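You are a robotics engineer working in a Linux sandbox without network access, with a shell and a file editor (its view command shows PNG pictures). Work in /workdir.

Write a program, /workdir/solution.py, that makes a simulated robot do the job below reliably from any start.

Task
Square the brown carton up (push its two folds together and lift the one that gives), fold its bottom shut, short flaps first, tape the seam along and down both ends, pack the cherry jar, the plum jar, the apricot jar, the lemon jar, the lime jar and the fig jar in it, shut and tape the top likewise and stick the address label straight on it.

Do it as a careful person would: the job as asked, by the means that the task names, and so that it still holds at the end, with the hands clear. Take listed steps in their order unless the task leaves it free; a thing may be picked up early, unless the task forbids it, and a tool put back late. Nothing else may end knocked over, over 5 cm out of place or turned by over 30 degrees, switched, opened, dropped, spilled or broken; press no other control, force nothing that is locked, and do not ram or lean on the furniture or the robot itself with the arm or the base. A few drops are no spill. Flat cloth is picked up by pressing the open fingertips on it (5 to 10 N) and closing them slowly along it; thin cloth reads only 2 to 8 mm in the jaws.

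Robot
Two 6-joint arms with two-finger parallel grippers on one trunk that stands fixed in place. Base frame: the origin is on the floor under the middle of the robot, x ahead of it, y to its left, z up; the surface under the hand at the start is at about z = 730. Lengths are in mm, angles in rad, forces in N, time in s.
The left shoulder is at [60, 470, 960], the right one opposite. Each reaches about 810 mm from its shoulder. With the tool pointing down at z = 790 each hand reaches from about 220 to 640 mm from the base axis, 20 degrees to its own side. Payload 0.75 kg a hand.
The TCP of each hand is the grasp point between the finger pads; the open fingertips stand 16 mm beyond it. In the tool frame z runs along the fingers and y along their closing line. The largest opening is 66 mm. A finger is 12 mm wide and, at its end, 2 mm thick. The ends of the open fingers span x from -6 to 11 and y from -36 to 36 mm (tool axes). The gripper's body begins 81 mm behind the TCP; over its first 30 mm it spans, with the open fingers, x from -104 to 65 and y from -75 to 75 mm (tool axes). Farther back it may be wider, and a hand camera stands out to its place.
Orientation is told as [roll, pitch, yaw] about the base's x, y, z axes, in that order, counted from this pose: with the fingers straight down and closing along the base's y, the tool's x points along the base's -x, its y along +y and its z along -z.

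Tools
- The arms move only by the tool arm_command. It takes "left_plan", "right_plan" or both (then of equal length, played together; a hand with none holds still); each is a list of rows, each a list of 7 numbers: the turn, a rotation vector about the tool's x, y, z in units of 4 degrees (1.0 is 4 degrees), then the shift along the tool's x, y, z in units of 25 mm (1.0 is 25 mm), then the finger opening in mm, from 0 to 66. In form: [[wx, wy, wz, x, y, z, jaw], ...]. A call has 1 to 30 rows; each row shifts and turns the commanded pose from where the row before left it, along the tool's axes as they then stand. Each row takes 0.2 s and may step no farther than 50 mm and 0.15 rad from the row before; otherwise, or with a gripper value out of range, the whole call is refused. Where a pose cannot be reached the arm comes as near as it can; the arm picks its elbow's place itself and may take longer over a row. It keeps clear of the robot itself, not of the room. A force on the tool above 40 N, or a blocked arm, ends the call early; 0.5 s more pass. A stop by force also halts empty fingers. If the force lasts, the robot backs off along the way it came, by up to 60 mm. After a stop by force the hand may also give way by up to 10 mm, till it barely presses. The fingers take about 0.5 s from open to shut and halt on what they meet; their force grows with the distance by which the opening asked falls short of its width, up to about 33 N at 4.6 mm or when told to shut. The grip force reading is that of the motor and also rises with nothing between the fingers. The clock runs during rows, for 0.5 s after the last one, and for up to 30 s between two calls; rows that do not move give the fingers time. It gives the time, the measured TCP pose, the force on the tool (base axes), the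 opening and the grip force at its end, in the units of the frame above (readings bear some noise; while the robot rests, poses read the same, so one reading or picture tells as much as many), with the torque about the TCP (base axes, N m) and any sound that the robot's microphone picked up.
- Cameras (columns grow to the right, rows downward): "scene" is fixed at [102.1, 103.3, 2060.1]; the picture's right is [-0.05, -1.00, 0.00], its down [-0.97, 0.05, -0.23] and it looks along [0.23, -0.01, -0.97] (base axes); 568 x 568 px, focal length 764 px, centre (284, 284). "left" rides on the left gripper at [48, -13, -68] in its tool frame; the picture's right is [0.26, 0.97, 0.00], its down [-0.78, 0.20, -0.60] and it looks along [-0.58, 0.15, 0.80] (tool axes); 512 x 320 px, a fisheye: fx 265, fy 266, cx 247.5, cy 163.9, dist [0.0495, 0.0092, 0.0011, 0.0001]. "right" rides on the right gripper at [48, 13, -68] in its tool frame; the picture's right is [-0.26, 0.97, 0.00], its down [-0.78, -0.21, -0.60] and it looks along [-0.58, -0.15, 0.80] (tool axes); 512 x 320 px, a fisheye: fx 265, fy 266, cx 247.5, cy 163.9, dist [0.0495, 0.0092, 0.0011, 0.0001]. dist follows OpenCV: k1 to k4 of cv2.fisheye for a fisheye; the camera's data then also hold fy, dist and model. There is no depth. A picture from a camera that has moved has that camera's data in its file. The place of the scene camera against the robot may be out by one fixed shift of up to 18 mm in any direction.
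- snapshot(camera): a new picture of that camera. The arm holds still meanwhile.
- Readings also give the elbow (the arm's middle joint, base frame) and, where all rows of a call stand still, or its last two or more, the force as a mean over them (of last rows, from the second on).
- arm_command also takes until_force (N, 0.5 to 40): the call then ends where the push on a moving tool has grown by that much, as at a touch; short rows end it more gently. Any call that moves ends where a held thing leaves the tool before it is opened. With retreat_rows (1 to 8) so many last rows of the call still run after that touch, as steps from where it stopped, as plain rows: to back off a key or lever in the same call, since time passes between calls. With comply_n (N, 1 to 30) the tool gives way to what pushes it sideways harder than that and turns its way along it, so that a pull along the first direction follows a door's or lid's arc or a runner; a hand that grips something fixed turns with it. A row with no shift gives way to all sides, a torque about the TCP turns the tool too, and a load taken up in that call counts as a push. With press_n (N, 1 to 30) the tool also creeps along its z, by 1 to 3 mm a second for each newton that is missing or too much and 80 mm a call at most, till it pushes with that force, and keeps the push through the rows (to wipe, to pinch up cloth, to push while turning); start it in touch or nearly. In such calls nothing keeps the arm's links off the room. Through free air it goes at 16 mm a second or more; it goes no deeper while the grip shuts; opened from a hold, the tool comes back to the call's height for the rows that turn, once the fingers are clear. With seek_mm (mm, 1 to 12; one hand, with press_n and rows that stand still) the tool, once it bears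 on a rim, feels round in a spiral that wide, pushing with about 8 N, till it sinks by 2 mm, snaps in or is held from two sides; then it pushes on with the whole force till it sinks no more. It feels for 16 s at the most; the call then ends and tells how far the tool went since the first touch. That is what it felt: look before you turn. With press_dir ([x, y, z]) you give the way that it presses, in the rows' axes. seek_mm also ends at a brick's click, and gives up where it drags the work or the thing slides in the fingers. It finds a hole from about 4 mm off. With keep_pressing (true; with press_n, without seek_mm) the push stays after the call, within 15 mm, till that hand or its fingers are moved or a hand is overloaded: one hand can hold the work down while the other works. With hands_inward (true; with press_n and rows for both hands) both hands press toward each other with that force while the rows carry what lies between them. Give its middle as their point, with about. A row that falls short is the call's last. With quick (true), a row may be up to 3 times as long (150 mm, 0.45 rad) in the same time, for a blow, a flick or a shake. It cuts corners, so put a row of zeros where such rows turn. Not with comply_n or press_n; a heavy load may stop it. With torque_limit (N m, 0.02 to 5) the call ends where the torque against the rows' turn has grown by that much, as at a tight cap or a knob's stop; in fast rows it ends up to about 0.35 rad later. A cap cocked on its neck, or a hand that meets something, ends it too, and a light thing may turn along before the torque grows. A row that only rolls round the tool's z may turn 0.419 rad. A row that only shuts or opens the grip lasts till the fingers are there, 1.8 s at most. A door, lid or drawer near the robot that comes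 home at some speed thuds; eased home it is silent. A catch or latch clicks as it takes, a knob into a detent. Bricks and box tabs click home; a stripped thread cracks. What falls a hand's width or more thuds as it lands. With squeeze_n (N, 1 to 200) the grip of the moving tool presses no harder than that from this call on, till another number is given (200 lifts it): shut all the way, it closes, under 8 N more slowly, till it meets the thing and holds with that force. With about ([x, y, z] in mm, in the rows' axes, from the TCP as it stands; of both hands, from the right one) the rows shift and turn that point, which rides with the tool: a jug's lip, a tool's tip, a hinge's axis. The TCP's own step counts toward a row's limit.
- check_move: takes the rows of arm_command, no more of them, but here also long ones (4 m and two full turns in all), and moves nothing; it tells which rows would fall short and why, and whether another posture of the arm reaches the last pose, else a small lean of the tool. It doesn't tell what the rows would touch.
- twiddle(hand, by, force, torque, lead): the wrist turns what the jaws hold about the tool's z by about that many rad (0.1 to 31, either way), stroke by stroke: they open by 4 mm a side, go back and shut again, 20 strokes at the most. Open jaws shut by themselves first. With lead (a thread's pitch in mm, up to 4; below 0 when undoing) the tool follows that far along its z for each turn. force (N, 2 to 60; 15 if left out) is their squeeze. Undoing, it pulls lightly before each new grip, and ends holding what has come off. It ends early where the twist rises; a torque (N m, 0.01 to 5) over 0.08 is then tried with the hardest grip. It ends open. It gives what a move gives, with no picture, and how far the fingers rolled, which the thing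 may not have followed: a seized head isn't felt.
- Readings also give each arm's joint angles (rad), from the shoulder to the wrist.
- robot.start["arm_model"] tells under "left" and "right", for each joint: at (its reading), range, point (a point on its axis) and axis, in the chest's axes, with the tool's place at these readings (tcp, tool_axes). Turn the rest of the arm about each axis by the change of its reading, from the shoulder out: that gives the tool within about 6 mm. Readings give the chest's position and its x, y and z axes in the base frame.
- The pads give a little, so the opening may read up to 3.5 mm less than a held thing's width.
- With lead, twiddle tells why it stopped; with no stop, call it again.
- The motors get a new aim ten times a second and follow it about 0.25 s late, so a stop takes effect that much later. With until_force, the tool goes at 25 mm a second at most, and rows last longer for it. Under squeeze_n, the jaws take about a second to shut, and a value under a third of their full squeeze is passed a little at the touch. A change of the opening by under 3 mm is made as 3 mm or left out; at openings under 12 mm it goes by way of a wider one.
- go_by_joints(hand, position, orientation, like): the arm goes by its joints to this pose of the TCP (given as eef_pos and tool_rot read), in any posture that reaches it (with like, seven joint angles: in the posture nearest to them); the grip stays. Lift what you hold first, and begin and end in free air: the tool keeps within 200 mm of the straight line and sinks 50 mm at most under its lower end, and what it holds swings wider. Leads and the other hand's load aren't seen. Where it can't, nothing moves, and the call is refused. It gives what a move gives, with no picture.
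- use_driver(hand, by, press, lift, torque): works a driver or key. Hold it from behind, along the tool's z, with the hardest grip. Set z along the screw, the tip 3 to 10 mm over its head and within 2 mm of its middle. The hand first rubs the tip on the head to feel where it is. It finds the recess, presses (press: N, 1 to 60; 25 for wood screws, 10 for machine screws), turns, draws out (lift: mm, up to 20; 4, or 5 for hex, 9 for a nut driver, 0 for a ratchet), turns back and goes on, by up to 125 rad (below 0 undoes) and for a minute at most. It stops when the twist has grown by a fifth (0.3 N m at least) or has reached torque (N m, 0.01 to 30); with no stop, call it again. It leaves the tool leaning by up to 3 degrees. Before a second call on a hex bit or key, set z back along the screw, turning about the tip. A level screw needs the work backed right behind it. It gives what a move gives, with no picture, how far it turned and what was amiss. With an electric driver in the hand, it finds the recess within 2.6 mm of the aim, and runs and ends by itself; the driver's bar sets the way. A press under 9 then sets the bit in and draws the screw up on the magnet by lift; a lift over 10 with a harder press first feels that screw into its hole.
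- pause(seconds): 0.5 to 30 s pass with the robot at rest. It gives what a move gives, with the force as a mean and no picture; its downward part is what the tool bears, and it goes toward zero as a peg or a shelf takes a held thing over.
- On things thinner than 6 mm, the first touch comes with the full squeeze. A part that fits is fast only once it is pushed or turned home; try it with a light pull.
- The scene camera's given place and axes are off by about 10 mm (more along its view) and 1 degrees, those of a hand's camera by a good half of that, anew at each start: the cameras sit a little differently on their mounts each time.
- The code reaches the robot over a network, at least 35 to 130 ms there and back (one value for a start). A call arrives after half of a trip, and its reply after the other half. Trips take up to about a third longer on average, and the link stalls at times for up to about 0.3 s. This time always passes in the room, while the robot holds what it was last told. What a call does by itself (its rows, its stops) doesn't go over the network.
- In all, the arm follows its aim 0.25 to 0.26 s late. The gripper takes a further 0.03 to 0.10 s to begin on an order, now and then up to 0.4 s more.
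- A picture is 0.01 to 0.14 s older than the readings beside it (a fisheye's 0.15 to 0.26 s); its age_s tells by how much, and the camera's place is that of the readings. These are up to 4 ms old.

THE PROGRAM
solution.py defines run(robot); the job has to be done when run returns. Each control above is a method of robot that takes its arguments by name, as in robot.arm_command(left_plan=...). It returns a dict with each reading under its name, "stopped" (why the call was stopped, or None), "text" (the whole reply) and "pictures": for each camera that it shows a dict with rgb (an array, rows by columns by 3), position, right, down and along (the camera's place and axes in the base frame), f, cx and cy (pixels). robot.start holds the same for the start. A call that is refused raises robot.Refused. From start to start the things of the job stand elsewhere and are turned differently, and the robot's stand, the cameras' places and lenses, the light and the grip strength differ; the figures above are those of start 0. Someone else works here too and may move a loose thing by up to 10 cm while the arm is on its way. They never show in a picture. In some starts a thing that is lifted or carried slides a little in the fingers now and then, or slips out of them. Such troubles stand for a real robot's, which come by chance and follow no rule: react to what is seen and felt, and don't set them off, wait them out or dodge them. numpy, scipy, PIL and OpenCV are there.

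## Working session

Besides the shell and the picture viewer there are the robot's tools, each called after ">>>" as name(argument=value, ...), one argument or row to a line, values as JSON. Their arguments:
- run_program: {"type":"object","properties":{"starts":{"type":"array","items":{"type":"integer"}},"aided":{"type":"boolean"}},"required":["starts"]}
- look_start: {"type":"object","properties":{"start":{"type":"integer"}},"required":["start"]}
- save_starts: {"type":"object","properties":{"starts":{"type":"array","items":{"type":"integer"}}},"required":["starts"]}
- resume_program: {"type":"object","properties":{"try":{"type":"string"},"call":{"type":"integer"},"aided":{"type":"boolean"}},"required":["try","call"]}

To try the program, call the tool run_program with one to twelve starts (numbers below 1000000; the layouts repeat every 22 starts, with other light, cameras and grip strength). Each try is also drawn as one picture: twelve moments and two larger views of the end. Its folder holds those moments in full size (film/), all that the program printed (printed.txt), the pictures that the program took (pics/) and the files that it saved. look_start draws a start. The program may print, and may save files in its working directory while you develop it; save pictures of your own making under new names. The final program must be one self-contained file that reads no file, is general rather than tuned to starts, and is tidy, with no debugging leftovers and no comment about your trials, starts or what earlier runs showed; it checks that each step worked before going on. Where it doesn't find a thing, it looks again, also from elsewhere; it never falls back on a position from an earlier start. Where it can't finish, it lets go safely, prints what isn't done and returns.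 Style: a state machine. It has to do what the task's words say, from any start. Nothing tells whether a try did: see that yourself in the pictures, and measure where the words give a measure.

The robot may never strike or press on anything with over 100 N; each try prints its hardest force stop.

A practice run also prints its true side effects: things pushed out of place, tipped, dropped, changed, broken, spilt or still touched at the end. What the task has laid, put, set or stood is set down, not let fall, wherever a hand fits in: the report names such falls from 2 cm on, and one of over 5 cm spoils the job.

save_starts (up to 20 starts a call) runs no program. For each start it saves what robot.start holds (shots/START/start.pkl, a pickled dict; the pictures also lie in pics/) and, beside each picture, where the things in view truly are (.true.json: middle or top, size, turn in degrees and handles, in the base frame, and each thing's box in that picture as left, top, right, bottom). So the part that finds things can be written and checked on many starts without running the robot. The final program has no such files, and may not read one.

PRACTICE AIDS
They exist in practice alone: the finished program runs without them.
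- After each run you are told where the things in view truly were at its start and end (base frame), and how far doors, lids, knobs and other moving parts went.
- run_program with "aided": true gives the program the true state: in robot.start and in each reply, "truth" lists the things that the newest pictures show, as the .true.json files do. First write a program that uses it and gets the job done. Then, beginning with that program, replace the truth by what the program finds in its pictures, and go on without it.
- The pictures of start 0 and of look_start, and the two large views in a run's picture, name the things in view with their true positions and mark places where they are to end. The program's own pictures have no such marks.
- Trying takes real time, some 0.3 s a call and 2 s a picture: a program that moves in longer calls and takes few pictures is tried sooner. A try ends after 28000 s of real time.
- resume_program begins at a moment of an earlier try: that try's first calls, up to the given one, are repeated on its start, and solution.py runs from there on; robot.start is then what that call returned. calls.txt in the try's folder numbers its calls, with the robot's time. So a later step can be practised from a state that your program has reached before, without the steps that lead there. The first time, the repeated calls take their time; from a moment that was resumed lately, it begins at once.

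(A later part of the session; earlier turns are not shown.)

```bash
cd /workdir; cat src/f_job.py | head -520
```

```text
# ---------------------------------------------------------------- the job

SURVEY = {'left': [(0.3, 0.7, 0.8, 0.1, 1.8, -1.3), (0.6, 0.9, 0.6, 1.0, 1.6, 0.7), (0.8, 0.1, 2.1, 1.5, 0.5, 0.0),
                   (1.1, 0.3, 1.7, -0.2, 0.6, -0.9), (1.4, 0.8, 0.8, -0.6, 1.6, 0.2)],
          'right': [(1.5, 0.8, 0.9, -1.1, 1.7, -1.4), (1.3, 0.5, 1.4, -0.6, 1.8, 0.1), (1.0, -0.1, 2.3, -1.0, 0.5, -0.7),
                    (0.6, 0.0, 2.0, 1.1, 0.5, 0.0), (0.4, 0.5, 1.2, 0.2, 1.6, -1.2)]}
FLAT_PLACE = pose([392, 135, TABLE + 2.6], turn(Z, -12))  # the middle of the flat carton where both arms can square it
OPENED_PLACE = pose([384, 156, TABLE], turn(Z, -12))
FOLD_PLACE = (350, 115, 48)  # x, y and yaw at which both arms can fold the flaps of the standing carton
TAPE_PLACE = (337, 45, 37)
FLIP_PLACE = (385, 90, 12)
PACK_PLACE = (344, 2, 44)
SHUT_PLACE = (367, 36, 37)
OPEN_CARTON = Standing(*PACK_PLACE, 0, -44, -44, -44, -44, rim=UPRIGHT)
SWEEP = [vec(x, y, LID_LEVEL) for x, y in ((460, 590), (520, 300), (520, 0), (500, -250), (300, -200), (300, 300))]
TRIES = {'make_room': 16, 'slide': 6, 'square': 6, 'crease': 5, 'draw_near': 8, 'spread': 6, 'pack': 24, 'recover': 12, 'return_jar': 6, 'return_gun': 6}


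def near_place(p, *places):
    """Whether a jar at p stands too near to the standing carton at one of the places."""
    offsets = [np.abs((p - (x, y, 0)) @ turn(Z, yaw))[:2] for x, y, yaw in places]
    return any(np.linalg.norm(np.maximum(offset - (LONG / 2, SHORT / 2), 0)) < 52 for offset in offsets)


def in_the_way(p, flat):
    """Whether a jar at p stands where the carton or the hands will have to be, with the flat carton's middle at flat."""
    for t in (0, 0.3, 0.6, 1):
        a, b, _ = apply(inv(blend(flat, FLAT_PLACE, t)), p)
        if abs(a) < 160 and abs(b) < 209 or t == 1 and abs(a) < 50 and abs(b) < 285:
            return True
    return near_place(p, FOLD_PLACE, TAPE_PLACE, FLIP_PLACE, PACK_PLACE)


JAR_IN_HAND = vec(2, 0, 4)
# Places in the carton: along, across and the floor's height; then the hand's heading and lean that keep it off the walls.
SLOTS = [(0, 29, 3, 232, -6), (0, -29, 3, 52, -6), (64, 33, 7, 224, -14), (64, -33, 7, 136, -14), (-64, 33, 7, -44, -14), (-64, -33, 7, 44, -14)]


def jar_hold(lid, yaw, lean):
    """The pose in which a hand holds a jar by its top, leaning toward the heading yaw."""
    R = aim(leaning(level(yaw), lean), level(yaw + 90))
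    return pose(lid - 9 * Z - R @ JAR_IN_HAND, R)


def jar_paths(lid, lean, blocks):
    """The clear ways down to a jar's place with the hand leaning so."""
    holds = [jar_hold(lid, yaw, lean) for yaw in range(0, 360, 15)]
    paths = [[shifted(backed(T, 40), 55 * Z), shifted(backed(T, 40), 25 * Z), backed(T, 30), T] for T in holds]
    return [path for path in paths if is_clear(path, blocks)]


def slot_paths(carton, side, slot):
    """The ways down to a place in the carton; the hand may come leaning, for more reach."""
    u, v, floor, yaw, lean = slot
    lid = apply(carton.T, [u, v, 0]) * (1, 1, 0) + (LID_LEVEL + floor + 1) * Z
    T, axis = jar_hold(lid, carton.yaw + yaw, lean), cross(lid - shoulder(side), Z)
    return [[shifted(about(lid, axis, tilt) @ T, 175 * Z), shifted(about(lid, axis, tilt / 3) @ T, 115 * Z), shifted(T, 60 * Z), T]
            for tilt in (0, 12, 24)]


# The stages of squaring: the carton's opening, how far each hand is inside its fold, the hands' leans,
# how far each is up the slanting wall, and how far the left one is off the table.
SQUARING = [(32, 3, 3, (32, 30), 0, 148, 5), (55, 3, 3, (42, 38), 0, 146, 8), (70, 1, 3, (52, 45), 12, 143, 8),
            (84, -2, -2, (62, 45), 42, 141), (100, 0, 0, (68, 45), 55, 140), (120, 0, 0, (70, 45), 60, 140)]


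class Folds:
    """The hands at the two folds of the lying carton.

    On the table each leans such that the edge of its inner fingertip is as high as the middle of its fold.
    """

    def __init__(self, carton, gap):
        self.carton, self.gap, self.raised = carton, gap, dict.fromkeys(SIDE, 0)
        self.edges = {'left': vec(0, -2, 16), 'right': vec(0, gap / 2 + 2, 16)}

    def hands(self, opening, left_in, right_in, leans=(30, 28), left_up=0, right_up=150, lift=0, tilt=0):
        frame = blend(self.carton.T, OPENED_PLACE, np.clip((opening - max(self.carton.opening, 30)) / 45, 0, 1))
        wall = vec(0, -cos(opening), sin(opening))
        left = (105 - left_in) * Y + left_up * wall + (2 + lift) * Z
        right = apply(about(left, X, -tilt), (right_in - 105) * Y + right_up * wall + (self.gap + 4) * sin(28) * Z)
        return {side: frame @ pose(point + self.raised[side] * Z, turn(X, -SIDE[side] * lean) @ DOWN) @ pose(-self.edges[side])
                for side, point, lean in zip(SIDE, (left, right), leans)}

    def squeeze(self, left, right):
        return {'left': -left * self.carton.T[:3, 1], 'right': right * self.carton.T[:3, 1]}

    def span(self, rig):
        return np.linalg.norm(np.subtract(*[apply(rig[side].at, edge) for side, edge in self.edges.items()]))


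class Job:
    """The state machine. Each state is a method that does one step, checks it, and gives the name of the next state."""

    def __init__(self, robot):
        self.rig, self.visits = Traveller(robot), Counter()
        self.scene = self.carton = self.label = None
        self.jars, self.packed = {}, {}  # the lids on the table, and those in the carton in its frame
        self.seams, self.sealed, self.labelled = 0, False, False
        self.carried = self.gun_home = self.gun_grip = self.label_hand = None

    def work(self):
        state = 'survey'
        while state != 'done':
            self.visits[state, self.seams] += 1
            self.tries = self.visits[state, self.seams] - 1
            if self.tries >= TRIES.get(state, 4):
                return self.give_up(state)
            try:
                state = self.step(state)
            except (Trouble, ValueError) as trouble:
                print(f'{state}: {trouble}')
                state = 'recover'
        print('The carton is packed, taped and labelled.')

    def step(self, state):
        return getattr(self, state)()

    def next_state(self):
        """What is to be done next, going by how the carton was last seen."""
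        carton = self.carton
        if isinstance(carton, Lying):
            return 'stand' if carton.opening > 64 else 'square' if carton.opening > 8 else 'make_room'
        short, long = carton.flaps[::2], carton.flaps[1::2]
        if self.seams == 2:
            return 'done' if self.labelled else 'fetch_label'
        if self.seams == 1 and not carton.upright:
            return 'flip'
        if carton.upright and self.jars:
            return 'draw_near' if not carton.stands_at(PACK_PLACE, 25, 10) else 'spread' if max(carton.flaps) > -26 else 'pack'
        if min(long) > 20:
            return 'fetch_gun' if min(long) > 42 else 'press_long'
        if min(short) < 68:
            return 'crease' if min(short) < 11 and not carton.upright else 'fold_short'
        if carton.upright:
            return 'raise_long' if long[0] < -22 else 'fold_over'
        return 'fold_long' if long[1] < 20 else 'fold_last'

    def recover(self):
        """Draw both hands back from what they touch, put back what they carry, and look."""
        rig = self.rig
        rig.call('pause', seconds=1.0)
        for side, arm in rig.arms.items():
            if len(rig.loads[side]) and arm.gap < 12:
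                rig.loads[side], self.carried, self.gun_home = (), None, None
            holding = len(rig.loads[side]) or self.label_hand and self.label_hand[0] == side
            arm.goal, arm.trim, arm.bearing = arm.q, np.zeros(6), np.zeros(3)
            rig.play({side: [arm.goal]}, None if holding else min(arm.gap + 10, 66), NO_PUSH, hold=1)
        for side, arm in rig.arms.items():
            if np.abs(arm.q - PARK).max() > 0.2:
                fingers, gun = arm.at[:3, 2], side == 'left' and self.gun_home is not None
                outward = 15 * unit((apply(arm.at, self.gun_grip[:3, 3]) - self.carton.T[:3, 3]) * (1, 1, 0)) if gun else None
                rig.back_off(side, outward + 20 * Z if gun else 45 * Z if fingers[2] < -0.93 else -45 * fingers)
        if self.carried or self.label_hand or self.gun_home is not None:
            return 'return_jar' if self.carried else 'lay_label' if self.label_hand else 'return_gun'
        if self.label is None:
            return 'survey'
        self.look(self.carton, *self.carton.hinges)
        return self.next_state()

    def give_up(self, state):
        rig = self.rig
        for side, arm in rig.arms.items():
            try:
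                if len(rig.loads[side]):
                    rig.call('arm_command', until_force=12, **{side + '_plan': [[0, 0, 0, *(-0.5 * arm.told[2, :3]).tolist(), 0]] * 30})
                    arm.restart()
                    rig.grip(side, 66, hold=2)
                    rig.loads[side] = ()
                    rig.back_off(side, 30 * Z)
                rig.park(side)
            except Trouble as trouble:
                print(f'The {side} hand stays where it is: {trouble}')
        missing = ['tape the bottom'] * (self.seams < 1) + [f'pack the {name} jar' for name in JARS if name not in self.packed]
        print(f"Stopped at '{state}'. Not done: " + ', '.join(missing + ['tape the top'] * (self.seams < 2) + ['stick the label on']))

    # ------------------------------------------------------------ looking

    def survey(self):
        """Calibrate the arms and the cameras on the jars' lids, and find the things."""
        rig = self.rig
        for side in SIDE:
            rig.go_by_joints(side, PARK)
        pictures = [rig.picture('scene')]
        for left, right in zip(SURVEY['left'], SURVEY['right']):
            rig.travel(66, left=vec(*left) + 0.07 * self.tries, right=vec(*right) + 0.07 * self.tries)
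            pictures += [rig.picture(side) for side in SIDE]
        rig.park()
        self.jars = calibrate(rig, pictures)
        for arm in rig.arms.values():
            arm.goal = arm.q
        self.look(spot_carton(pictures[0], Lying(*FLAT_PLACE[:2, 3], 0, 2)))
        for name in JARS:
            if name not in self.jars:
                self.jars[name] = self.find_jar(name)
        self.find_label()
        return self.next_state()

    def glance(self):
        self.rig.park()
        self.scene = self.rig.picture('scene')
        return self.scene

    def expect(self, carton):
        self.carton = carton
        self.rig.blocks['carton'] = carton.block()

    def lids(self):
        return {**self.jars, **{name: apply(self.carton.T, p) for name, p in self.packed.items()}}

    def look(self, expected, *hinges):
        """Find the carton with all three cameras: as expected but for some hinges, or else anywhere, or as it was before."""
        before = self.carton or expected
        self.expect(expected)
        pictures = [*self.rig.peek(middle_of(expected)), self.glance()]
        clutter = [lid + JAR_SHAPE for name, lid in self.lids().items() if name in self.jars or min(expected.flaps) < 0]
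        fits = [fit_carton(pictures, expected, hinges, clutter)]
        if fits[0][1] < 0.8:
            fits += [fit_carton(pictures, spot_carton(self.scene, guess), guess.hinges, clutter) for guess in (expected, before)]
        carton, agreement = max(fits, key=lambda fit: fit[1])
        self.note(f'agreement {[round(float(fit[1]), 2) for fit in fits]}')
        if agreement < 0.62:
            raise Trouble('the carton does not look as it should')
        self.expect(carton)
        return pictures

    def search(self, spot, thing, place=None):
        """Spot a thing in the scene camera's picture, or from the hands: first at its last known place, then all over the table."""
        for target in [None] + [place] * (place is not None) + SWEEP:
            for picture in [self.glance()] if target is None else self.rig.peek(target):
                found = spot(picture)
                if found is not None:
                    return found
        raise Trouble(f'the {thing} is not to be seen')

    def find_label(self):
        self.label = self.search(spot_label, 'label', None if self.label is None else self.label[:3, 3])
        self.rig.blocks['feeder'] = feeder_blocks(self.label)[0]

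    # ------------------------------------------------------------ handling jars

    def spot_jar(self, picture, name):
        """Where a picture shows a jar: at its old place or, if it has been moved, where no other one is known to be."""
        old, others = self.jars.get(name), [p for other, p in self.lids().items() if other != name]
        lid = old is not None and trace_lid(picture, old)
        if lid and lid_misfit(lid[1], name) < 1.5:
            return lid[0]
        strays = [(lid_misfit(colour, name) + (0 if old is None else np.linalg.norm(p - old) / 300), p) for p, colour in find_lids(picture)
                  if lid_misfit(colour, name) < 1 and all(np.linalg.norm(p - known) > 25 for known in others)]
        return min(strays, key=lambda stray: stray[0], default=(0, None))[1]

    def find_jar(self, name):
        return self.search(lambda picture: self.spot_jar(picture, name), f'{name} jar', self.jars.get(name))

    def obstacles(self, name, carton=None):
        """What a hand must keep off when it takes the named jar."""
        jars = [Block(pose(p - 40 * Z), [0, 0, 20], JAR_RADIUS + 2) for other, p in self.jars.items() if other != name]
        return [*(carton or self.carton).parts, *feeder_blocks(self.label), *jars]

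    def holds(self, lid, blocks):
        """The hands and leans with which a jar can be taken from a place."""
        ways = [(lean, jar_paths(lid, lean, blocks)) for lean in (12, -14, 28, -28, 42, -42)]
        for least in (0.2, 0.07):
            holds = [(side, lean) for lean, paths in ways for side in ('right', 'left') if self.rig.can(side, paths, least)]
            if holds:
                return holds
        return []

    def stays_in_reach(self, lid):
        """Whether a jar can still be taken from a place when the carton stands open."""
        return bool(self.holds(lid, [*OPEN_CARTON.parts, *feeder_blocks(self.label)]))

    def follow_jars(self):
        """Note where the scene camera sees a jar that is no longer in its old place."""
        for name, old in self.jars.items():
            place = self.spot_jar(self.scene, name)
            if place is not None and 8 < np.linalg.norm(place - old) < 150:
                self.jars[name] = place

    def go_over_jar(self, name, side, lean):
        """Bring a hand over a jar and make sure that it is still there. Gives the hand's way down, or None."""
        rig, old = self.rig, self.jars[name]
        rig.park(other(side))
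        path, = rig.begin(66, **{side: jar_paths(old, lean, self.obstacles(name))})
        rig.move(**{side: path[1]}, mm=20)
        seen = self.spot_jar(rig.picture(side), name)
        self.jars[name] = self.find_jar(name) if seen is None else seen
        shift = self.jars[name] - old
        if np.linalg.norm(shift) > 12:
            return None
        if seen is None:
            rig.park(other(side))
            rig.begin(66, **{side: [path]})
            rig.move(**{side: path[1]}, mm=20)
        return [shifted(T, shift) for T in path]

    def take_jar(self, name, side, lean):
        """Lift a jar; False if it turns out to stand elsewhere."""
        rig, path = self.rig, self.go_over_jar(name, side, lean)
        if path is None:
            return False
        rig.move(**{side: path[2:]}, mm=16, hold=1)
        self.note('at jar')
        rig.grip(side, 0, hold=2)
        rig.loads[side], self.carried = [[0, 0, 17, 30]], (side, path)
        rig.move(**{side: path[-2::-1]}, mm=20)
        self.note('lifted')
        if rig[side].gap < 38:
            raise Trouble(f'the {name} jar is not in the hand')
        return True

    def set_jar(self, side, path, jaw):
        rig = self.rig
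        rig.move(**{side: path[1:-1]}, mm=20)
        rig.settle(side, within=2.5)
        rig.move(**{side: path[-1]}, mm=12, hold=1)
        self.note('jar down')
        held = rig[side].gap > 38
        rig.grip(side, jaw, hold=1)
        rig.loads[side], self.carried = (), None
        rig.move(**{side: path[-2::-1]}, mm=22)
        if not held:
            raise Trouble('the jar has slipped out of the hand')

    def return_jar(self):
        side, path = self.carried
        self.rig.park(other(side))
        self.set_jar(side, *self.rig.begin(**{side: [path]}), jaw=62)
        self.look(self.carton)
        return self.next_state()

    def move_jar(self, name, *wishes):
        """Stand a jar on the nearest free spot that meets the first wish that can be met; False if there is none."""
        rig, blocks = self.rig, self.obstacles(name)
        holds = self.holds(self.jars[name], blocks)
        spots = sorted((spot for spot in bare_spots(self.scene) if all(np.linalg.norm(spot - p) > (25 if other == name else 70) for other, p in self.jars.items())),
                       key=lambda spot: np.linalg.norm(spot - self.jars[name]))
        for spot in (spot for wish in wishes for spot in spots if holds and wish(spot)):
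            for side, lean in holds:
                paths = jar_paths(spot, lean, blocks)
                if rig.can(side, paths, 0.2):
                    if self.take_jar(name, side, lean):
                        self.set_jar(side, *rig.begin(**{side: paths}), jaw=62)
                        self.jars[name] = spot
                    return True
        return False

    def clear_away(self, hinders):
        """Move one jar that hinders, or that would be out of reach for packing; False if none can or need be moved."""
        self.follow_jars()
        for name, p in sorted(self.jars.items(), key=lambda jar: jar[1][1]):
            if hinders(p) or not self.stays_in_reach(p):
                wishes = [lambda spot: not hinders(spot) and self.way_to_pack(name, spot, OPEN_CARTON, SLOTS[2:]),
                          lambda spot: not hinders(spot) and self.stays_in_reach(spot),
                          lambda spot: hinders(p) and not hinders(spot)]
                if self.move_jar(name, *wishes):
                    self.glance()
                    return True
        return False

    def make_room(self):
        flat = self.carton.middle
        if self.clear_away(lambda p: in_the_way(p, flat)):
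            return 'make_room'
        distance, angle = apart(flat, FLAT_PLACE)
        return 'square' if distance < 22 and angle < 7 else 'slide'

    # ------------------------------------------------------------ setting the carton up

    def slide_paths(self, side, goal):
        """A hand's ways as it presses on its half of the flat carton and takes that to the goal."""
        s, paths = SIDE[side], []
        for lean in (5, 18, 30):
            press = tip([0, 135 * s, 7 - 2 * s], aim(leaning(-s * Y, lean), -X))
            path = [blend(self.carton.middle, goal, t) @ press for t in (0, 0.5, 1)]
            paths.append([shifted(path[0], 60 * Z), *path, shifted(path[-1], 50 * Z)])
        return self.rig.prefer(side, paths)

    def slide(self):
        """Bring the flat carton to where it is squared. Beyond the right hand's reach, the left one first draws it nearer."""
        rig, flat = self.rig, self.carton.middle
        both = rig.can('right', self.slide_paths('right', FLAT_PLACE), 0.15)
        sides, goal = (SIDE, FLAT_PLACE) if both else (['left'], shifted(flat, 0.6 * (FLAT_PLACE - flat)[:3, 3]))
        paths = dict(zip(sides, rig.begin(50, **{side: self.slide_paths(side, goal) for side in sides})))
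        rig.move(**{side: shifted(path[1], 6 * Z) for side, path in paths.items()}, mm=18)
        rig.move(**{side: [path[1]] * 2 for side, path in paths.items()}, push=-8 * Z)
        self.note('pressed')
        rig.move(**{side: path[2:4] for side, path in paths.items()}, mm=12, deg=3, hold=1)
        self.note('slid')
        rig.move(**{side: path[4] for side, path in paths.items()}, mm=20, push=NO_PUSH)
        self.look(Lying(*apply(goal, 75 * Y)[:2], heading(goal[:3, 0]), 2))
        return self.next_state()

    def square(self):
        """Push the folds together, lift the one that gives, and bend the walls well past square so that they stay."""
        rig, folds = self.rig, Folds(self.carton, (12, 10, 14)[self.tries % 3])
        stages = [stage for stage in SQUARING if stage[0] > self.carton.opening + 4]
        outside = folds.hands(0, -14, -12) if self.carton.opening < 8 else folds.hands(self.carton.opening, -18, -18, stages[0][3], 0, 146, 8)
        rig.begin({'left': 0, 'right': folds.gap},
                  **{side: [[shifted(T, 60 * Z), T, *[folds.hands(*stage)[side] for stage in stages]]] for side, T in outside.items()})
        rig.move(**{side: shifted(T, 6 * Z) for side, T in outside.items()}, mm=15, hold=1)
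        if self.carton.opening < 8:
            self.buckle(folds)
        for stage in stages:
            rig.move(**folds.hands(*stage), mm=9, deg=4, push=folds.squeeze(11, 11) if stage[0] < 60 else NO_PUSH)
            self.note(f'{stage[0]} {folds.span(rig):.0f}')
        left, right, across = rig['left'].aimed, rig['right'].aimed, OPENED_PLACE[:3, 1]
        rig.move(left=[shifted(left, 22 * across + 10 * Z), shifted(left, 90 * across + 110 * Z)], mm=25)
        rig.move(right=shifted(right, 30 * across - 35 * Z), mm=8, hold=10)
        self.note('135')
        rig.move(right=[shifted(right, b * across + z * Z) for b, z in ((20, -5), (-10, 30), (-50, 70), (-100, 110))], mm=10)
        self.look(Lying(*OPENED_PLACE[:2, 3], heading(OPENED_PLACE[:3, 0]), 88), *Lying.hinges)
        return self.next_state()

    def buckle(self, folds):
        """The flat carton gives only to a push between its two layers, so the hands first feel for the table."""
        rig = self.rig
        left_depth, right_depth = rig.touch_down(*SIDE)
        folds.raised.update(left=7.5 - left_depth, right=6 - right_depth)
        self.note('down')
        rig.move(left=[folds.hands(0, -14, -12, lift=3)['left'], folds.hands(0, -7, -12)['left']], mm=8, hold=1)
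        rig.settle('left', within=0.8)
        self.note('near')
        rig.move(left=folds.hands(0, 20, -12)['left'], mm=5, hold=1)
        self.note('touch')
        rig.move(**{side: [T] * 3 for side, T in folds.hands(0, 16, -12).items()}, push=folds.squeeze(14, 10))
        flat = folds.span(rig)
        self.note(f'squeezed {flat:.0f}')
        rig.move(**folds.hands(0, 16, -12, tilt=11), mm=12, hold=1)
        self.note(f'lifted {folds.span(rig):.0f}')
        for force in (19, 24, 28):
            if flat - folds.span(rig) < 10:
                rig.move(left=[folds.hands(0, 24, -12, lift=2)['left']] * 3, push=folds.squeeze(force, 0), hold=1)
                self.note(f'pushed {force} {folds.span(rig):.0f}')
        if flat - folds.span(rig) < 10:
            rig.move(**{side: [T] * 2 for side, T in folds.hands(0, 8, -12, lift=2).items()}, mm=6, push=NO_PUSH)
            raise Trouble('the carton does not give')

    def stand(self):
        """Take the upper bottom flap and stand the carton on its top end."""
        rig, lying = self.rig, self.carton
        start, yaw = lying.middle[:3, 3], lying.values[2]

        def hand(t):
            a = 90 * t
            middle = start + (FOLD_PLACE - start) * t * t
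            middle[2] = TABLE + 76 * cos(a) + 131 * sin(a) + 22 * min(1, 3 * t)
            tube = pose(middle, turn(Z, yaw + (FOLD_PLACE[2] - 90 - yaw) * t * t) @ turn(Y, a))
            pitch = turn(Y, 19 - 17 * t)
            return tube @ pose([-113, lying.slope[1] / 2, 74.5], aim(pitch @ level(-8), pitch @ Z))

        path = [hand(t) for t in np.linspace(0, 1, 13)]
        path[0], path[1] = shifted(path[0], 13 * Z), shifted(path[1], 5 * Z)
        rig.begin(45, left=[[backed(path[0], 45), *path]])
        rig.move(left=path[0], mm=15, hold=1)
        self.pinch('left')
        rig.move(left=path[1:], mm=18, deg=4)
        self.note('turned')
        rig.move(left=shifted(path[-1], -24 * Z), mm=8, hold=1)
        self.note('set')
        rig.grip('left', 45, hold=1)
        rig.move(left=shifted(path[-1], 30 * Z) @ pose(0 * Z, turn(X, -18)), mm=20)
        self.look(Standing(*FOLD_PLACE, 0, 0, 0, 0, 0, rim=BOTTOM_UP))
        return self.next_state()

    def pinch(self, side, least=0.6):
        self.rig.grip(side, 0, hold=2)
        self.note(f'pinched {self.rig[side].gap}')
        if self.rig[side].gap < least:
            raise Trouble(f'the {side} fingers have shut on nothing')

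    # ------------------------------------------------------------ folding an end shut

    def bend_flap(self, i, place, angles):
        """Take a flap by its edge with the left hand, and bend it through the angles while the carton goes to its place."""
        rig, carton = self.rig, self.carton
        flaps = [carton.flap(i), *[(carton if carton.upright else place).flap(i, a) for a in (carton.flaps[i], *angles)], place.flap(i)]
        path = [flap @ pose(60 * Z, DOWN) for flap in flaps]
        path, = rig.begin(40, left=either_roll([backed(path[0], 55), *path, backed(path[-1], 55)]))
        rig.move(left=path[1], mm=20, hold=1)
        self.pinch('left')
        rig.move(left=path[2:-1], mm=12, deg=4, hold=1)
        rig.grip('left', 40, hold=1)
        rig.move(left=path[-1], mm=25)
        self.look(place, 4 + i)
        return self.next_state()

    def crease(self):
        """Bend a short flap in between the long ones, where it keeps the carton square."""
        carton = self.carton
        i = next(i for i in SHORT_FLAPS if carton.flaps[i] < 11)
        return self.bend_flap(i, Standing(*FOLD_PLACE, carton.skew / 2, *carton.flaps, rim=BOTTOM_UP).folded({i: 21}), (16, 32, 48, 35))

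    def fingertip(self, i, angle, lean, along=0.0):
        """The pose in which shut fingers bear on the outside of a flap that is at this angle."""
        inward = -self.carton.flap(i, 0)[:3, 1]
        return tip(apply(self.carton.flap(i, angle), [along, 0, 53 if i in SHORT_FLAPS else 48]), aim(leaning(inward, lean), cross(Z, inward)))

    def push_paths(self, side, i, start, last, rest, leans, along=0.0):
        """A fingertip's ways as it comes down outside a flap, pushes it in, lets it come back gently and leaves it."""
        angles, paths = (*np.linspace(max(start - 25, -35), last, 10), *np.linspace(last, rest - 22, 5)), []
        for steeper in (0, 10, 20):
            path = [self.fingertip(i, a, np.interp(a, (70, last), leans) - steeper, along) for a in angles]
            outside = shifted(path[0], max(FLAP * sin(-start) - 10, 0) * self.carton.flap(i, 0)[:3, 1])
            paths.append([shifted(outside, 50 * Z), outside, *path, shifted(path[-1], 80 * Z)])
        return self.rig.prefer(side, paths)

    def push_pair(self, flaps, last, rest, leans):
        """Push two opposite flaps in at once, so that the carton stays put."""
        rig = self.rig
        left, right = rig.begin(0, **{side: self.push_paths(side, i, self.carton.flaps[i], last, rest, leans) for side, i in zip(SIDE, flaps)})
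        for part, mm, rows in ((slice(1, 2), 20, 0), (slice(2, 12), 10, 15), (slice(12, 17), 7, 0), (slice(17, 18), 25, 0)):
            rig.move(left=left[part], right=right[part], mm=mm, hold=rows)
            self.note('pair')
        self.look(self.carton.folded(dict.fromkeys(flaps, rest)), *[4 + i for i in flaps])
        return self.next_state()

    def fold_short(self):
```

```bash
cd /workdir; sed -n 520,900p src/f_job.py
```

```text
    def fold_short(self):
        """Bend the short flaps as far as they go, so that they stay nearly level."""
        return self.push_pair(SHORT_FLAPS, *((136, 78) if self.carton.upright else (150, 82)), (45, 30))

    def raise_long(self):
        placed = Standing(*SHUT_PLACE, 0, *self.carton.flaps, rim=UPRIGHT)
        return self.bend_flap(1, placed.folded({1: -2}), (-25, -8, 12, 12, -2))

    def fold_over(self):
        """Fold the top's long flaps over the short ones, which the jars keep from being bent far enough to stay level.

        The right hand takes the first long flap loosely and so deep that its inner fingertip holds the near short flap down.
        """
        rig, carton = self.rig, self.carton
        roll = [carton.flap(1, a) @ tip([-46, 0, 5], aim(leaning(X, 53), Y)) for a in np.linspace(carton.flaps[1] / 2, 48, 6)]
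        hold = [self.fingertip(0, a, 25, 10) for a in (60, 100)]
        above = shifted(hold[1], 115 * Z - 10 * carton.u)
        roll, = rig.begin(40, right=either_roll([shifted(backed(roll[0], 70), 12 * Z), shifted(roll[0], 20 * Z), *roll, backed(roll[-1], 100)]))
        rig.move(right=roll[1:3], mm=12, hold=1)
        rig.grip('right', 10, hold=1)
        self.note('caged')
        rig.begin(0, left=[[above, *hold]])
        rig.move(left=hold, mm=15, hold=1)
        self.note('held')
        rig.move(right=roll[3:6], mm=8, deg=3.5)
        self.note('28')
        rig.move(right=roll[6:-1], mm=8, deg=3.5)
        self.note('46')
        rig.move(left=above, mm=20)
        first, = rig.begin(left=self.push_paths('left', 1, 38, 94, 51, (45, 45), 20))
        rig.move(left=first[1:6], mm=15)
        self.note('taken')
        rig.grip('right', 20, hold=1)
        rig.move(right=roll[-1], mm=15)
        self.note('out')
        rig.move(left=first[6:12], mm=8)
        rig.move(left=[first[11]] * 2, push=-14 * Z)
        self.note('pinned')
        second, = rig.begin(0, right=self.push_paths('right', 3, carton.flaps[3], 98, 51, (45, 50)))
        rig.move(right=second[1], mm=20)
        rig.move(right=second[2:12], mm=10, hold=15)
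        self.note('both')
        rig.move(left=first[12:17], right=second[12:17], mm=7, push=NO_PUSH)
        rig.move(left=first[17], right=second[17], mm=25)
        self.look(carton.folded({0: 87, 1: 51, 2: 87, 3: 51}), 5, 7)
        return self.next_state()

    def roll_flap(self, i, angle):
        """The right hand's pose as it holds a long flap by its near end."""
        end = 1 if i == 1 else -1
        return self.carton.flap(i, angle) @ pose([-88 * end, 0, 56], aim(leaning(end * X, 65), -end * Y))

    def fold_long(self):
        """Roll the first long flap in while the other hand keeps the far short flap out of its way."""
        rig, carton = self.rig, self.carton
        roll = [self.roll_flap(3, a) for a in np.linspace(carton.flaps[3], 55, 5)] + [self.roll_flap(3, 72)]
        hold = [self.fingertip(0, a, lean, -10) for a, lean in ((60, 40), (100, 35))]
        rig.begin(40, right=[[backed(roll[0], 60), *roll]])
        rig.move(right=roll[0], mm=15, hold=1)
        self.pinch('right')
        rig.begin(0, left=[[shifted(hold[0], 70 * Z), *hold]])
        rig.move(left=hold, mm=15, hold=1)
        self.note('held')
        rig.move(right=roll[1:-1], mm=8, deg=3.5)
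        self.note('55')
        rig.move(left=[shifted(hold[1], 25 * carton.u + 30 * Z), shifted(hold[1], 30 * carton.u + 30 * carton.v + 120 * Z)], mm=20)
        rig.park('left')
        rig.move(right=[roll[-1], self.roll_flap(3, 50)], mm=8, deg=4)
        self.expect(Standing(*TAPE_PLACE, carton.skew, 85, carton.flaps[1], 85, 31, rim=carton.rim))
        rig.move(right=[self.roll_flap(3, 50), self.roll_flap(3, 43)], mm=12, deg=3, hold=1)
        rig.grip('right', 25, hold=1)
        rig.move(right=backed(rig['right'].aimed, 60), mm=20)
        self.look(self.carton, 7)
        return self.next_state()

    def fold_last(self):
        rig, carton = self.rig, self.carton
        roll = [self.roll_flap(1, a) for a in (*np.linspace(carton.flaps[1], 72, 6), 38)]
        roll, = rig.begin(40, right=either_roll([backed(roll[0], 60), *roll, backed(roll[-1], 60)]))
        rig.move(right=roll[1], mm=15, hold=1)
        self.pinch('right')
        rig.move(right=roll[2:-1], mm=8, deg=4)
        rig.grip('right', 25, hold=1)
        rig.move(right=roll[-1], mm=20)
        self.look(carton.folded({1: 31}), 5)
        return self.next_state()

    def press_long(self):
        return self.push_pair(LONG_FLAPS, 98, 51, (45, 50))

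    # ------------------------------------------------------------ taping

    def gun_path(self, gun):
        """From a view over the roll down to the handle; a little askew where the wrist would be at its end."""
        for askew in (0, 4, -4, 8, -8, 12, -12):
            grasp = gun @ GUN_GRASP
            grasp = about(grasp[:3, 3], Z, askew) @ grasp
            path = [shifted(grasp, 40 * gun[:3, 0] + 170 * Z), shifted(grasp, 100 * Z), shifted(grasp, 45 * Z), grasp]
            if self.rig.can('left', [path], 0.08):
                return path
        raise Trouble('the tape gun is out of reach')

    def fetch_gun(self):
        rig = self.rig
        rough = self.search(spot_gun, 'tape gun')
        rig.park('right')
        rig.begin(56, left=[self.gun_path(rough)])
        gun = spot_gun(rig.picture('left'))
        self.note('gun', gun)
        if gun is None or apart(gun, rough)[0] > 30:
            raise Trouble('the tape gun has moved')
        path, = rig.begin(left=[self.gun_path(gun)[1:]])
        rig.move(left=path[1:], mm=16, hold=1)
        self.pinch('left', 15)
        self.gun_home, self.gun_grip, self.sealed = path[-1], gun_grip(42), False
        rig.loads['left'] = gun_load(self.gun_grip)
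        rig.move(left=shifted(self.gun_home, 190 * Z), mm=15, hold=1)
        self.feel_gun()
        return 'aim_gun'

    def feel_gun(self):
        """See how the gun hangs in the hand."""
        rig = self.rig
        grip = held_gun(rig.picture('left'), forward('left', rig['left'].q), [self.gun_grip, *map(gun_grip, (35, 42, 49, 56))])
        self.note('grip', grip)
        if grip is None:
            raise Trouble('the tape gun does not show in the hand')
        self.gun_grip, rig.loads['left'] = grip, gun_load(grip)

    def bar(self, u, v, height):
        """The pose in which the right fingers lie across the top of the carton."""
        return self.carton.T @ tip([u + 10, v, 8 + height], turn(Z, -15) @ aim(leaning(Y, 62), X))

    def roller(self, stage):
        """The left hand's pose and its push at a stage of the roller's way; the gun yields a little in the grip."""
        u, height, slant, along, up = stage
        force, back = vec(along, 0, up), -vec(cos(slant), 0, sin(slant))
        gun = pose([u, 0, height], aim(Y, cross(Y, back)))
        hand = gun @ inv(self.gun_grip)
        torque = cross(gun[:3, 3] - hand[:3, 3], force)[1] / 1000
        return self.carton.T @ about(hand[:3, 3], Y, -GRIP_YIELD * torque) @ hand, -self.carton.T[:3, :3] @ force

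    def aim_gun(self):
        self.rig.begin(left=[[self.roller(stage)[0] for part in ROLLER_WAY.values() for stage in part]])
        self.feel_gun()
        self.note('aimed')
        return 'hold_shut'

    def hold_shut(self):
        rig = self.rig
        path = [self.bar(50, 38, 85), self.bar(50, 38, 55), self.bar(50, 24, 0)]
        rig.begin(30, right=[path])
        rig.move(right=path[1], mm=20)
        rig.move(right=path[2], mm=8, push=-10 * Z)
        rig.move(right=[path[2]] * 3, push=-22 * Z, hold=1)
        self.note('held')
        return 'tape'

    def roll(self, stages, mm):
        """Take the roller through the stages. Gives how often the tape was heard to come off the roll, and to part."""
        rig = self.rig
        rig.heard.clear()
        for stage in stages:
            hand, push = self.roller(stage)
            rig.move(left=between(rig['left'].aimed, hand, 4), push=push, mm=mm, deg=4)
            self.note(f'{stage[:2]} {dict(rig.heard)}')
        return rig.heard['rip'], rig.heard['snap']

    def tape(self):
        """Roll the tape up the near end, along the seam and down the far end, and cut it there."""
        rig, heard = self.rig, {}
        rig['left'].bearing = self.gun_grip[:3, 3]
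        for part, stages in ROLLER_WAY.items():
            if part == 'second half':
                rig.move(right=self.bar(50, 24, 18), mm=10, push=NO_PUSH)
                rig.move(right=[self.bar(50, -50, 18), self.bar(0, -50, 18)], mm=20)
                rig.move(right=self.bar(0, -50, 0), mm=6, push=-22 * Z, hold=1)
            free = not any(stages[-1][3:])
            heard[part] = self.roll(stages, 16 if free else 7)
            if free and part != 'away':
                self.feel_gun()
                self.roll(stages[-1:], 16)
                rig.settle('left')
        rig['left'].bearing = np.zeros(3)
        rig.move(right=self.bar(0, -50, 70), mm=15, push=NO_PUSH)
        rig.park('right')
        self.sealed = all(heard[part][0] >= 2 for part in ('near end', 'first half', 'second half', 'far end'))
        self.note(f'heard {heard}')
        return 'return_gun'

    def return_gun(self):
        rig, home = self.rig, self.gun_home
        rig.park('right')
        rig.begin(left=[[shifted(home, 190 * Z), shifted(home, 150 * Z)]])
        rig.move(left=shifted(home, 2 * Z), mm=12, hold=1)
        self.note('down')
        rig.grip('left', 56, hold=1)
        rig.loads['left'], self.gun_home = (), None
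        rig.move(left=shifted(home, 110 * Z), mm=25)
        self.look(self.carton.folded({1: 90, 3: 90}) if self.sealed else self.carton, 5, 7)
        if self.sealed and min(self.carton.flaps[1::2]) > 78:
            self.seams += 1
        else:
            print('The tape has not taken all along the seam.')
        return self.next_state()

    # ------------------------------------------------------------ turning the carton over and packing it

    def stroke(self, side, quarter):
        """A hand's poses as it comes to a long wall, gives the carton a quarter turn toward itself and leaves it.

        The fingertips have a hold on the card only while they are nearly square to it.
        """
        s, start = SIDE[side], self.carton.values[:3]
        grip = vec(45, 0, -46) if quarter else vec(6, 0, 22)

        def hand(t, lift, half=78):
            a = 90 * (quarter + t)
            x, y, yaw = start + min(a / 90, 1) * (FLIP_PLACE - start)
            height = TABLE + 106 * sin(a) + (131 * cos(a) if a < 90 else -59 * cos(a))
            tube = pose([x, y, height + lift], turn(Z, yaw)) @ pose(-30 * sin(a) * X, turn(Y, -a))
            return tube @ pose(grip, turn(Y, 90 * (quarter + 1))) @ tip(half * s * Y, aim(leaning(-s * Y, 90 - 7 * t), s * X))

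        return [hand(0, 50, 115), hand(0, 0, 98), hand(0, 0), hand(0, 20), *[hand(t, 25) for t in np.linspace(0.125, 1, 8)],
                hand(1, -2), hand(1, 2, 98), hand(1, 50, 115)]

    def flip(self):
        """Press the long walls between both hands and turn the carton over, a quarter turn at a time."""
        rig = self.rig
        for quarter in (0, 1):
            left, right = rig.begin(48, **{side: [self.stroke(side, quarter)] for side in SIDE})
            squeeze = {side: 14 * path[2][:3, 2] for side, path in zip(SIDE, (left, right))}
            rig.move(left=left[1], right=right[1], mm=20)
            rig.move(left=left[2], right=right[2], mm=6)
            rig.move(left=[left[2]] * 3, right=[right[2]] * 3, push=squeeze, hold=1)
            self.note('squeezed')
            rig.move(left=left[3:8], right=right[3:8], mm=10, deg=5)
            self.note('turning')
            rig.move(left=left[8:12], right=right[8:12], mm=10, deg=5)
            self.note('turned')
            rig.move(left=left[12], right=right[12], mm=6, hold=1)
            self.note('down')
            rig.move(left=left[13], right=right[13], mm=6, push=NO_PUSH)
            rig.move(left=left[14], right=right[14], mm=20)
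            self.note('off')
        self.look(Standing(*FLIP_PLACE, 0, 0, 0, 0, 0, rim=UPRIGHT))
        return self.next_state()

    def draw_near(self):
        """Bring the carton to where both hands reach into it."""
        if self.clear_away(lambda p: near_place(p, *np.linspace(self.carton.values[:3], PACK_PLACE, 3))):
            return 'draw_near'
        return self.bend_flap(1, Standing(*PACK_PLACE, 0, *self.carton.flaps, rim=UPRIGHT), ())

    def spread(self):
        """Bend two opposite top flaps outward, to make way for the hands."""
        rig, carton, paths = self.rig, self.carton, {}
        flaps = LONG_FLAPS if max(carton.flaps[1::2]) > -26 else SHORT_FLAPS
        for side, i in zip(SIDE, flaps):
            outward = carton.flap(i, 0)[:3, 1]
            R = aim(leaning(-outward, 20), cross(Z, outward))
            angles = *np.linspace(carton.flaps[i] + 25, -90, 9), -65, -45, -28
            path = [tip(apply(carton.flap(i, a), np.interp(a, (-50, 25), (50, 64)) * Z), R) for a in angles]
            paths[side] = [[shifted(path[0], 50 * Z), *path, shifted(path[-1], 50 * Z)]]
        left, right = rig.begin(60, **paths)
        for part, mm, hold in ((slice(1, 2), 20, 0), (slice(2, 6), 9, 0), (slice(6, 10), 9, 3), (slice(10, 13), 9, 0), (slice(13, 14), 25, 0)):
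            rig.move(left=left[part], right=right[part], mm=mm, hold=hold)
            self.note('spread')
        self.look(carton.folded(dict.fromkeys(flaps, -44)), *[4 + i for i in flaps])
        return self.next_state()

    def way_to_pack(self, name, lid, carton, slots):
        """A hand and one of the places in the carton for a jar that stands there, or None."""
        for lean in sorted({slot[-1] for slot in slots}, key=abs):
            paths = jar_paths(lid, lean, self.obstacles(name, carton))
            for side in (side for side in ('right', 'left') if self.rig.can(side, paths, 0.15)):
                for slot in slots:
                    if slot[-1] == lean and self.rig.can(side, slot_paths(carton, side, slot), 0.08):
                        return side, slot
        return None

    def pack(self):
        """Pack the next jar that can be had, if need be by way of a handier spot."""
        self.follow_jars()
        carton = self.carton
        free = [slot for slot in SLOTS if all(np.linalg.norm(p[:2] - slot[:2]) > 45 for p in self.packed.values())]
        for name in (name for name in JARS if name in self.jars):
            way = self.way_to_pack(name, self.jars[name], carton, free)
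            if way:
                side, slot = way
                if self.take_jar(name, side, slot[-1]):
                    self.set_jar(side, *self.rig.begin(**{side: slot_paths(carton, side, slot)}), jaw=55)
                    self.packed[name] = vec(*slot[:2], LID_LEVEL + slot[2] - carton.rim)
                    del self.jars[name]
            if way or self.move_jar(name, lambda spot: self.way_to_pack(name, spot, carton, free)):
                self.look(carton)
                return self.next_state()
        raise Trouble(f"out of reach: {', '.join(self.jars)}")

    # ------------------------------------------------------------ the label

    def label_place(self, side):
        """Where the label belongs: on the long flap at the side of the hand that brings it."""
        return self.carton.T @ pose([0, 34 * SIDE[side], 1])

    def label_ways(self):
        """The ways to take the label and lay it on: how well the arm follows, the hand, and its hold."""
        blocks, ways = [self.carton.parts[0], feeder_blocks(self.label)[0], ROOM[2]], []
        for side in SIDE:
            for hold in label_holds(side):
                paths = peel_path(self.label, hold), lay_path(self.label_place(side), hold)
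                if is_clear(paths[0], blocks, HAND_BALLS[2:]):
                    ways.append((min(self.rig.best(side, path) for path in paths), side, hold))
        return ways

    def fetch_label(self):
        rig = self.rig
        self.find_label()
        closer = [label for label in (trace_label(picture, self.label) for picture in rig.peek(self.label[:3, 3], 260)) if label is not None]
        self.label = blend(closer[0], closer[-1], 0.5) if closer else self.label
        self.note(f'label {len(closer)}', self.label)
        _, side, hold = max(self.label_ways(), key=lambda way: way[0])
        rig.park(other(side))
        path, = rig.begin(24, **{side: [peel_path(self.label, hold)]})
        rig.move(**{side: path[1]}, mm=20)
        rig.settle(side)
        rig.move(**{side: path[2]}, mm=8, hold=1)
        self.pinch(side, 0)
        self.label_hand = side, hold
        rig.move(**{side: path[3]}, mm=6)
        self.note('peeling')
        rig.move(**{side: path[4:]}, mm=8)
        self.note('peeled')
        return 'lay_label'

    def press_label(self, side, place, spots):
        """Press on the label with open fingertips at spots along it; they would drag it if they slid."""
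        rig, path = self.rig, [place @ tip([spots[0], 0, 70], aim(leaning(-X, 25), -Y))]
        path += [shifted(path[0], place[:3, :3] @ (along - spots[0], 0, height - 70)) for along in spots for height in (12, 1)]
        path, = rig.begin(40, **{side: either_roll([*path, shifted(path[-1], 70 * Z)])})
        for above, down in zip(path[1:-1:2], path[2::2]):
            rig.move(**{side: above}, mm=15)
            rig.move(**{side: [down] * 2}, mm=6, push=-8 * Z, hold=1)
            self.note('pressed')
            rig.move(**{side: [above] * 2}, mm=12, push=NO_PUSH)
        rig.move(**{side: path[-1]}, mm=25)

    def lay_label(self):
        """One hand lays the label down; the other presses it on, first its far end and then the rest."""
        rig, (side, hold) = self.rig, self.label_hand
        place = self.label_place(side)
        rig.park(other(side))
        path, = rig.begin(**{side: [lay_path(place, hold)]})
        left_behind = spot_label(rig.picture('scene'))
        if left_behind is not None and apart(left_behind, self.label)[0] < 110:
            self.label_hand = None
            raise Trouble('the label is still on its feeder')
        rig.move(**{side: path[1:-1]}, mm=8, hold=1)
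        self.note('laid')
        self.press_label(other(side), place, (48, 28, 8))
        rig.grip(side, 14, hold=1)
        self.label_hand, self.labelled = None, True
        rig.move(**{side: [path[-1], shifted(path[-1], 60 * Z)]}, mm=8)
        rig.park(side)
        self.press_label(other(side), place, (-12, -32, -50))
        pictures = self.look(self.carton)
        seen = [label for label in (trace_label(picture, self.label_place(side)) for picture in pictures) if label is not None]
        self.note(f'label {[np.round(apart(label, self.label_place(side)), 1).tolist() for label in seen]}')
        if not seen or apart(seen[0], self.label_place(side))[1] > 8:
            print('The label is not seen to lie straight on the carton.')
        return 'done'


def run(robot):
    Job(robot).work()
```

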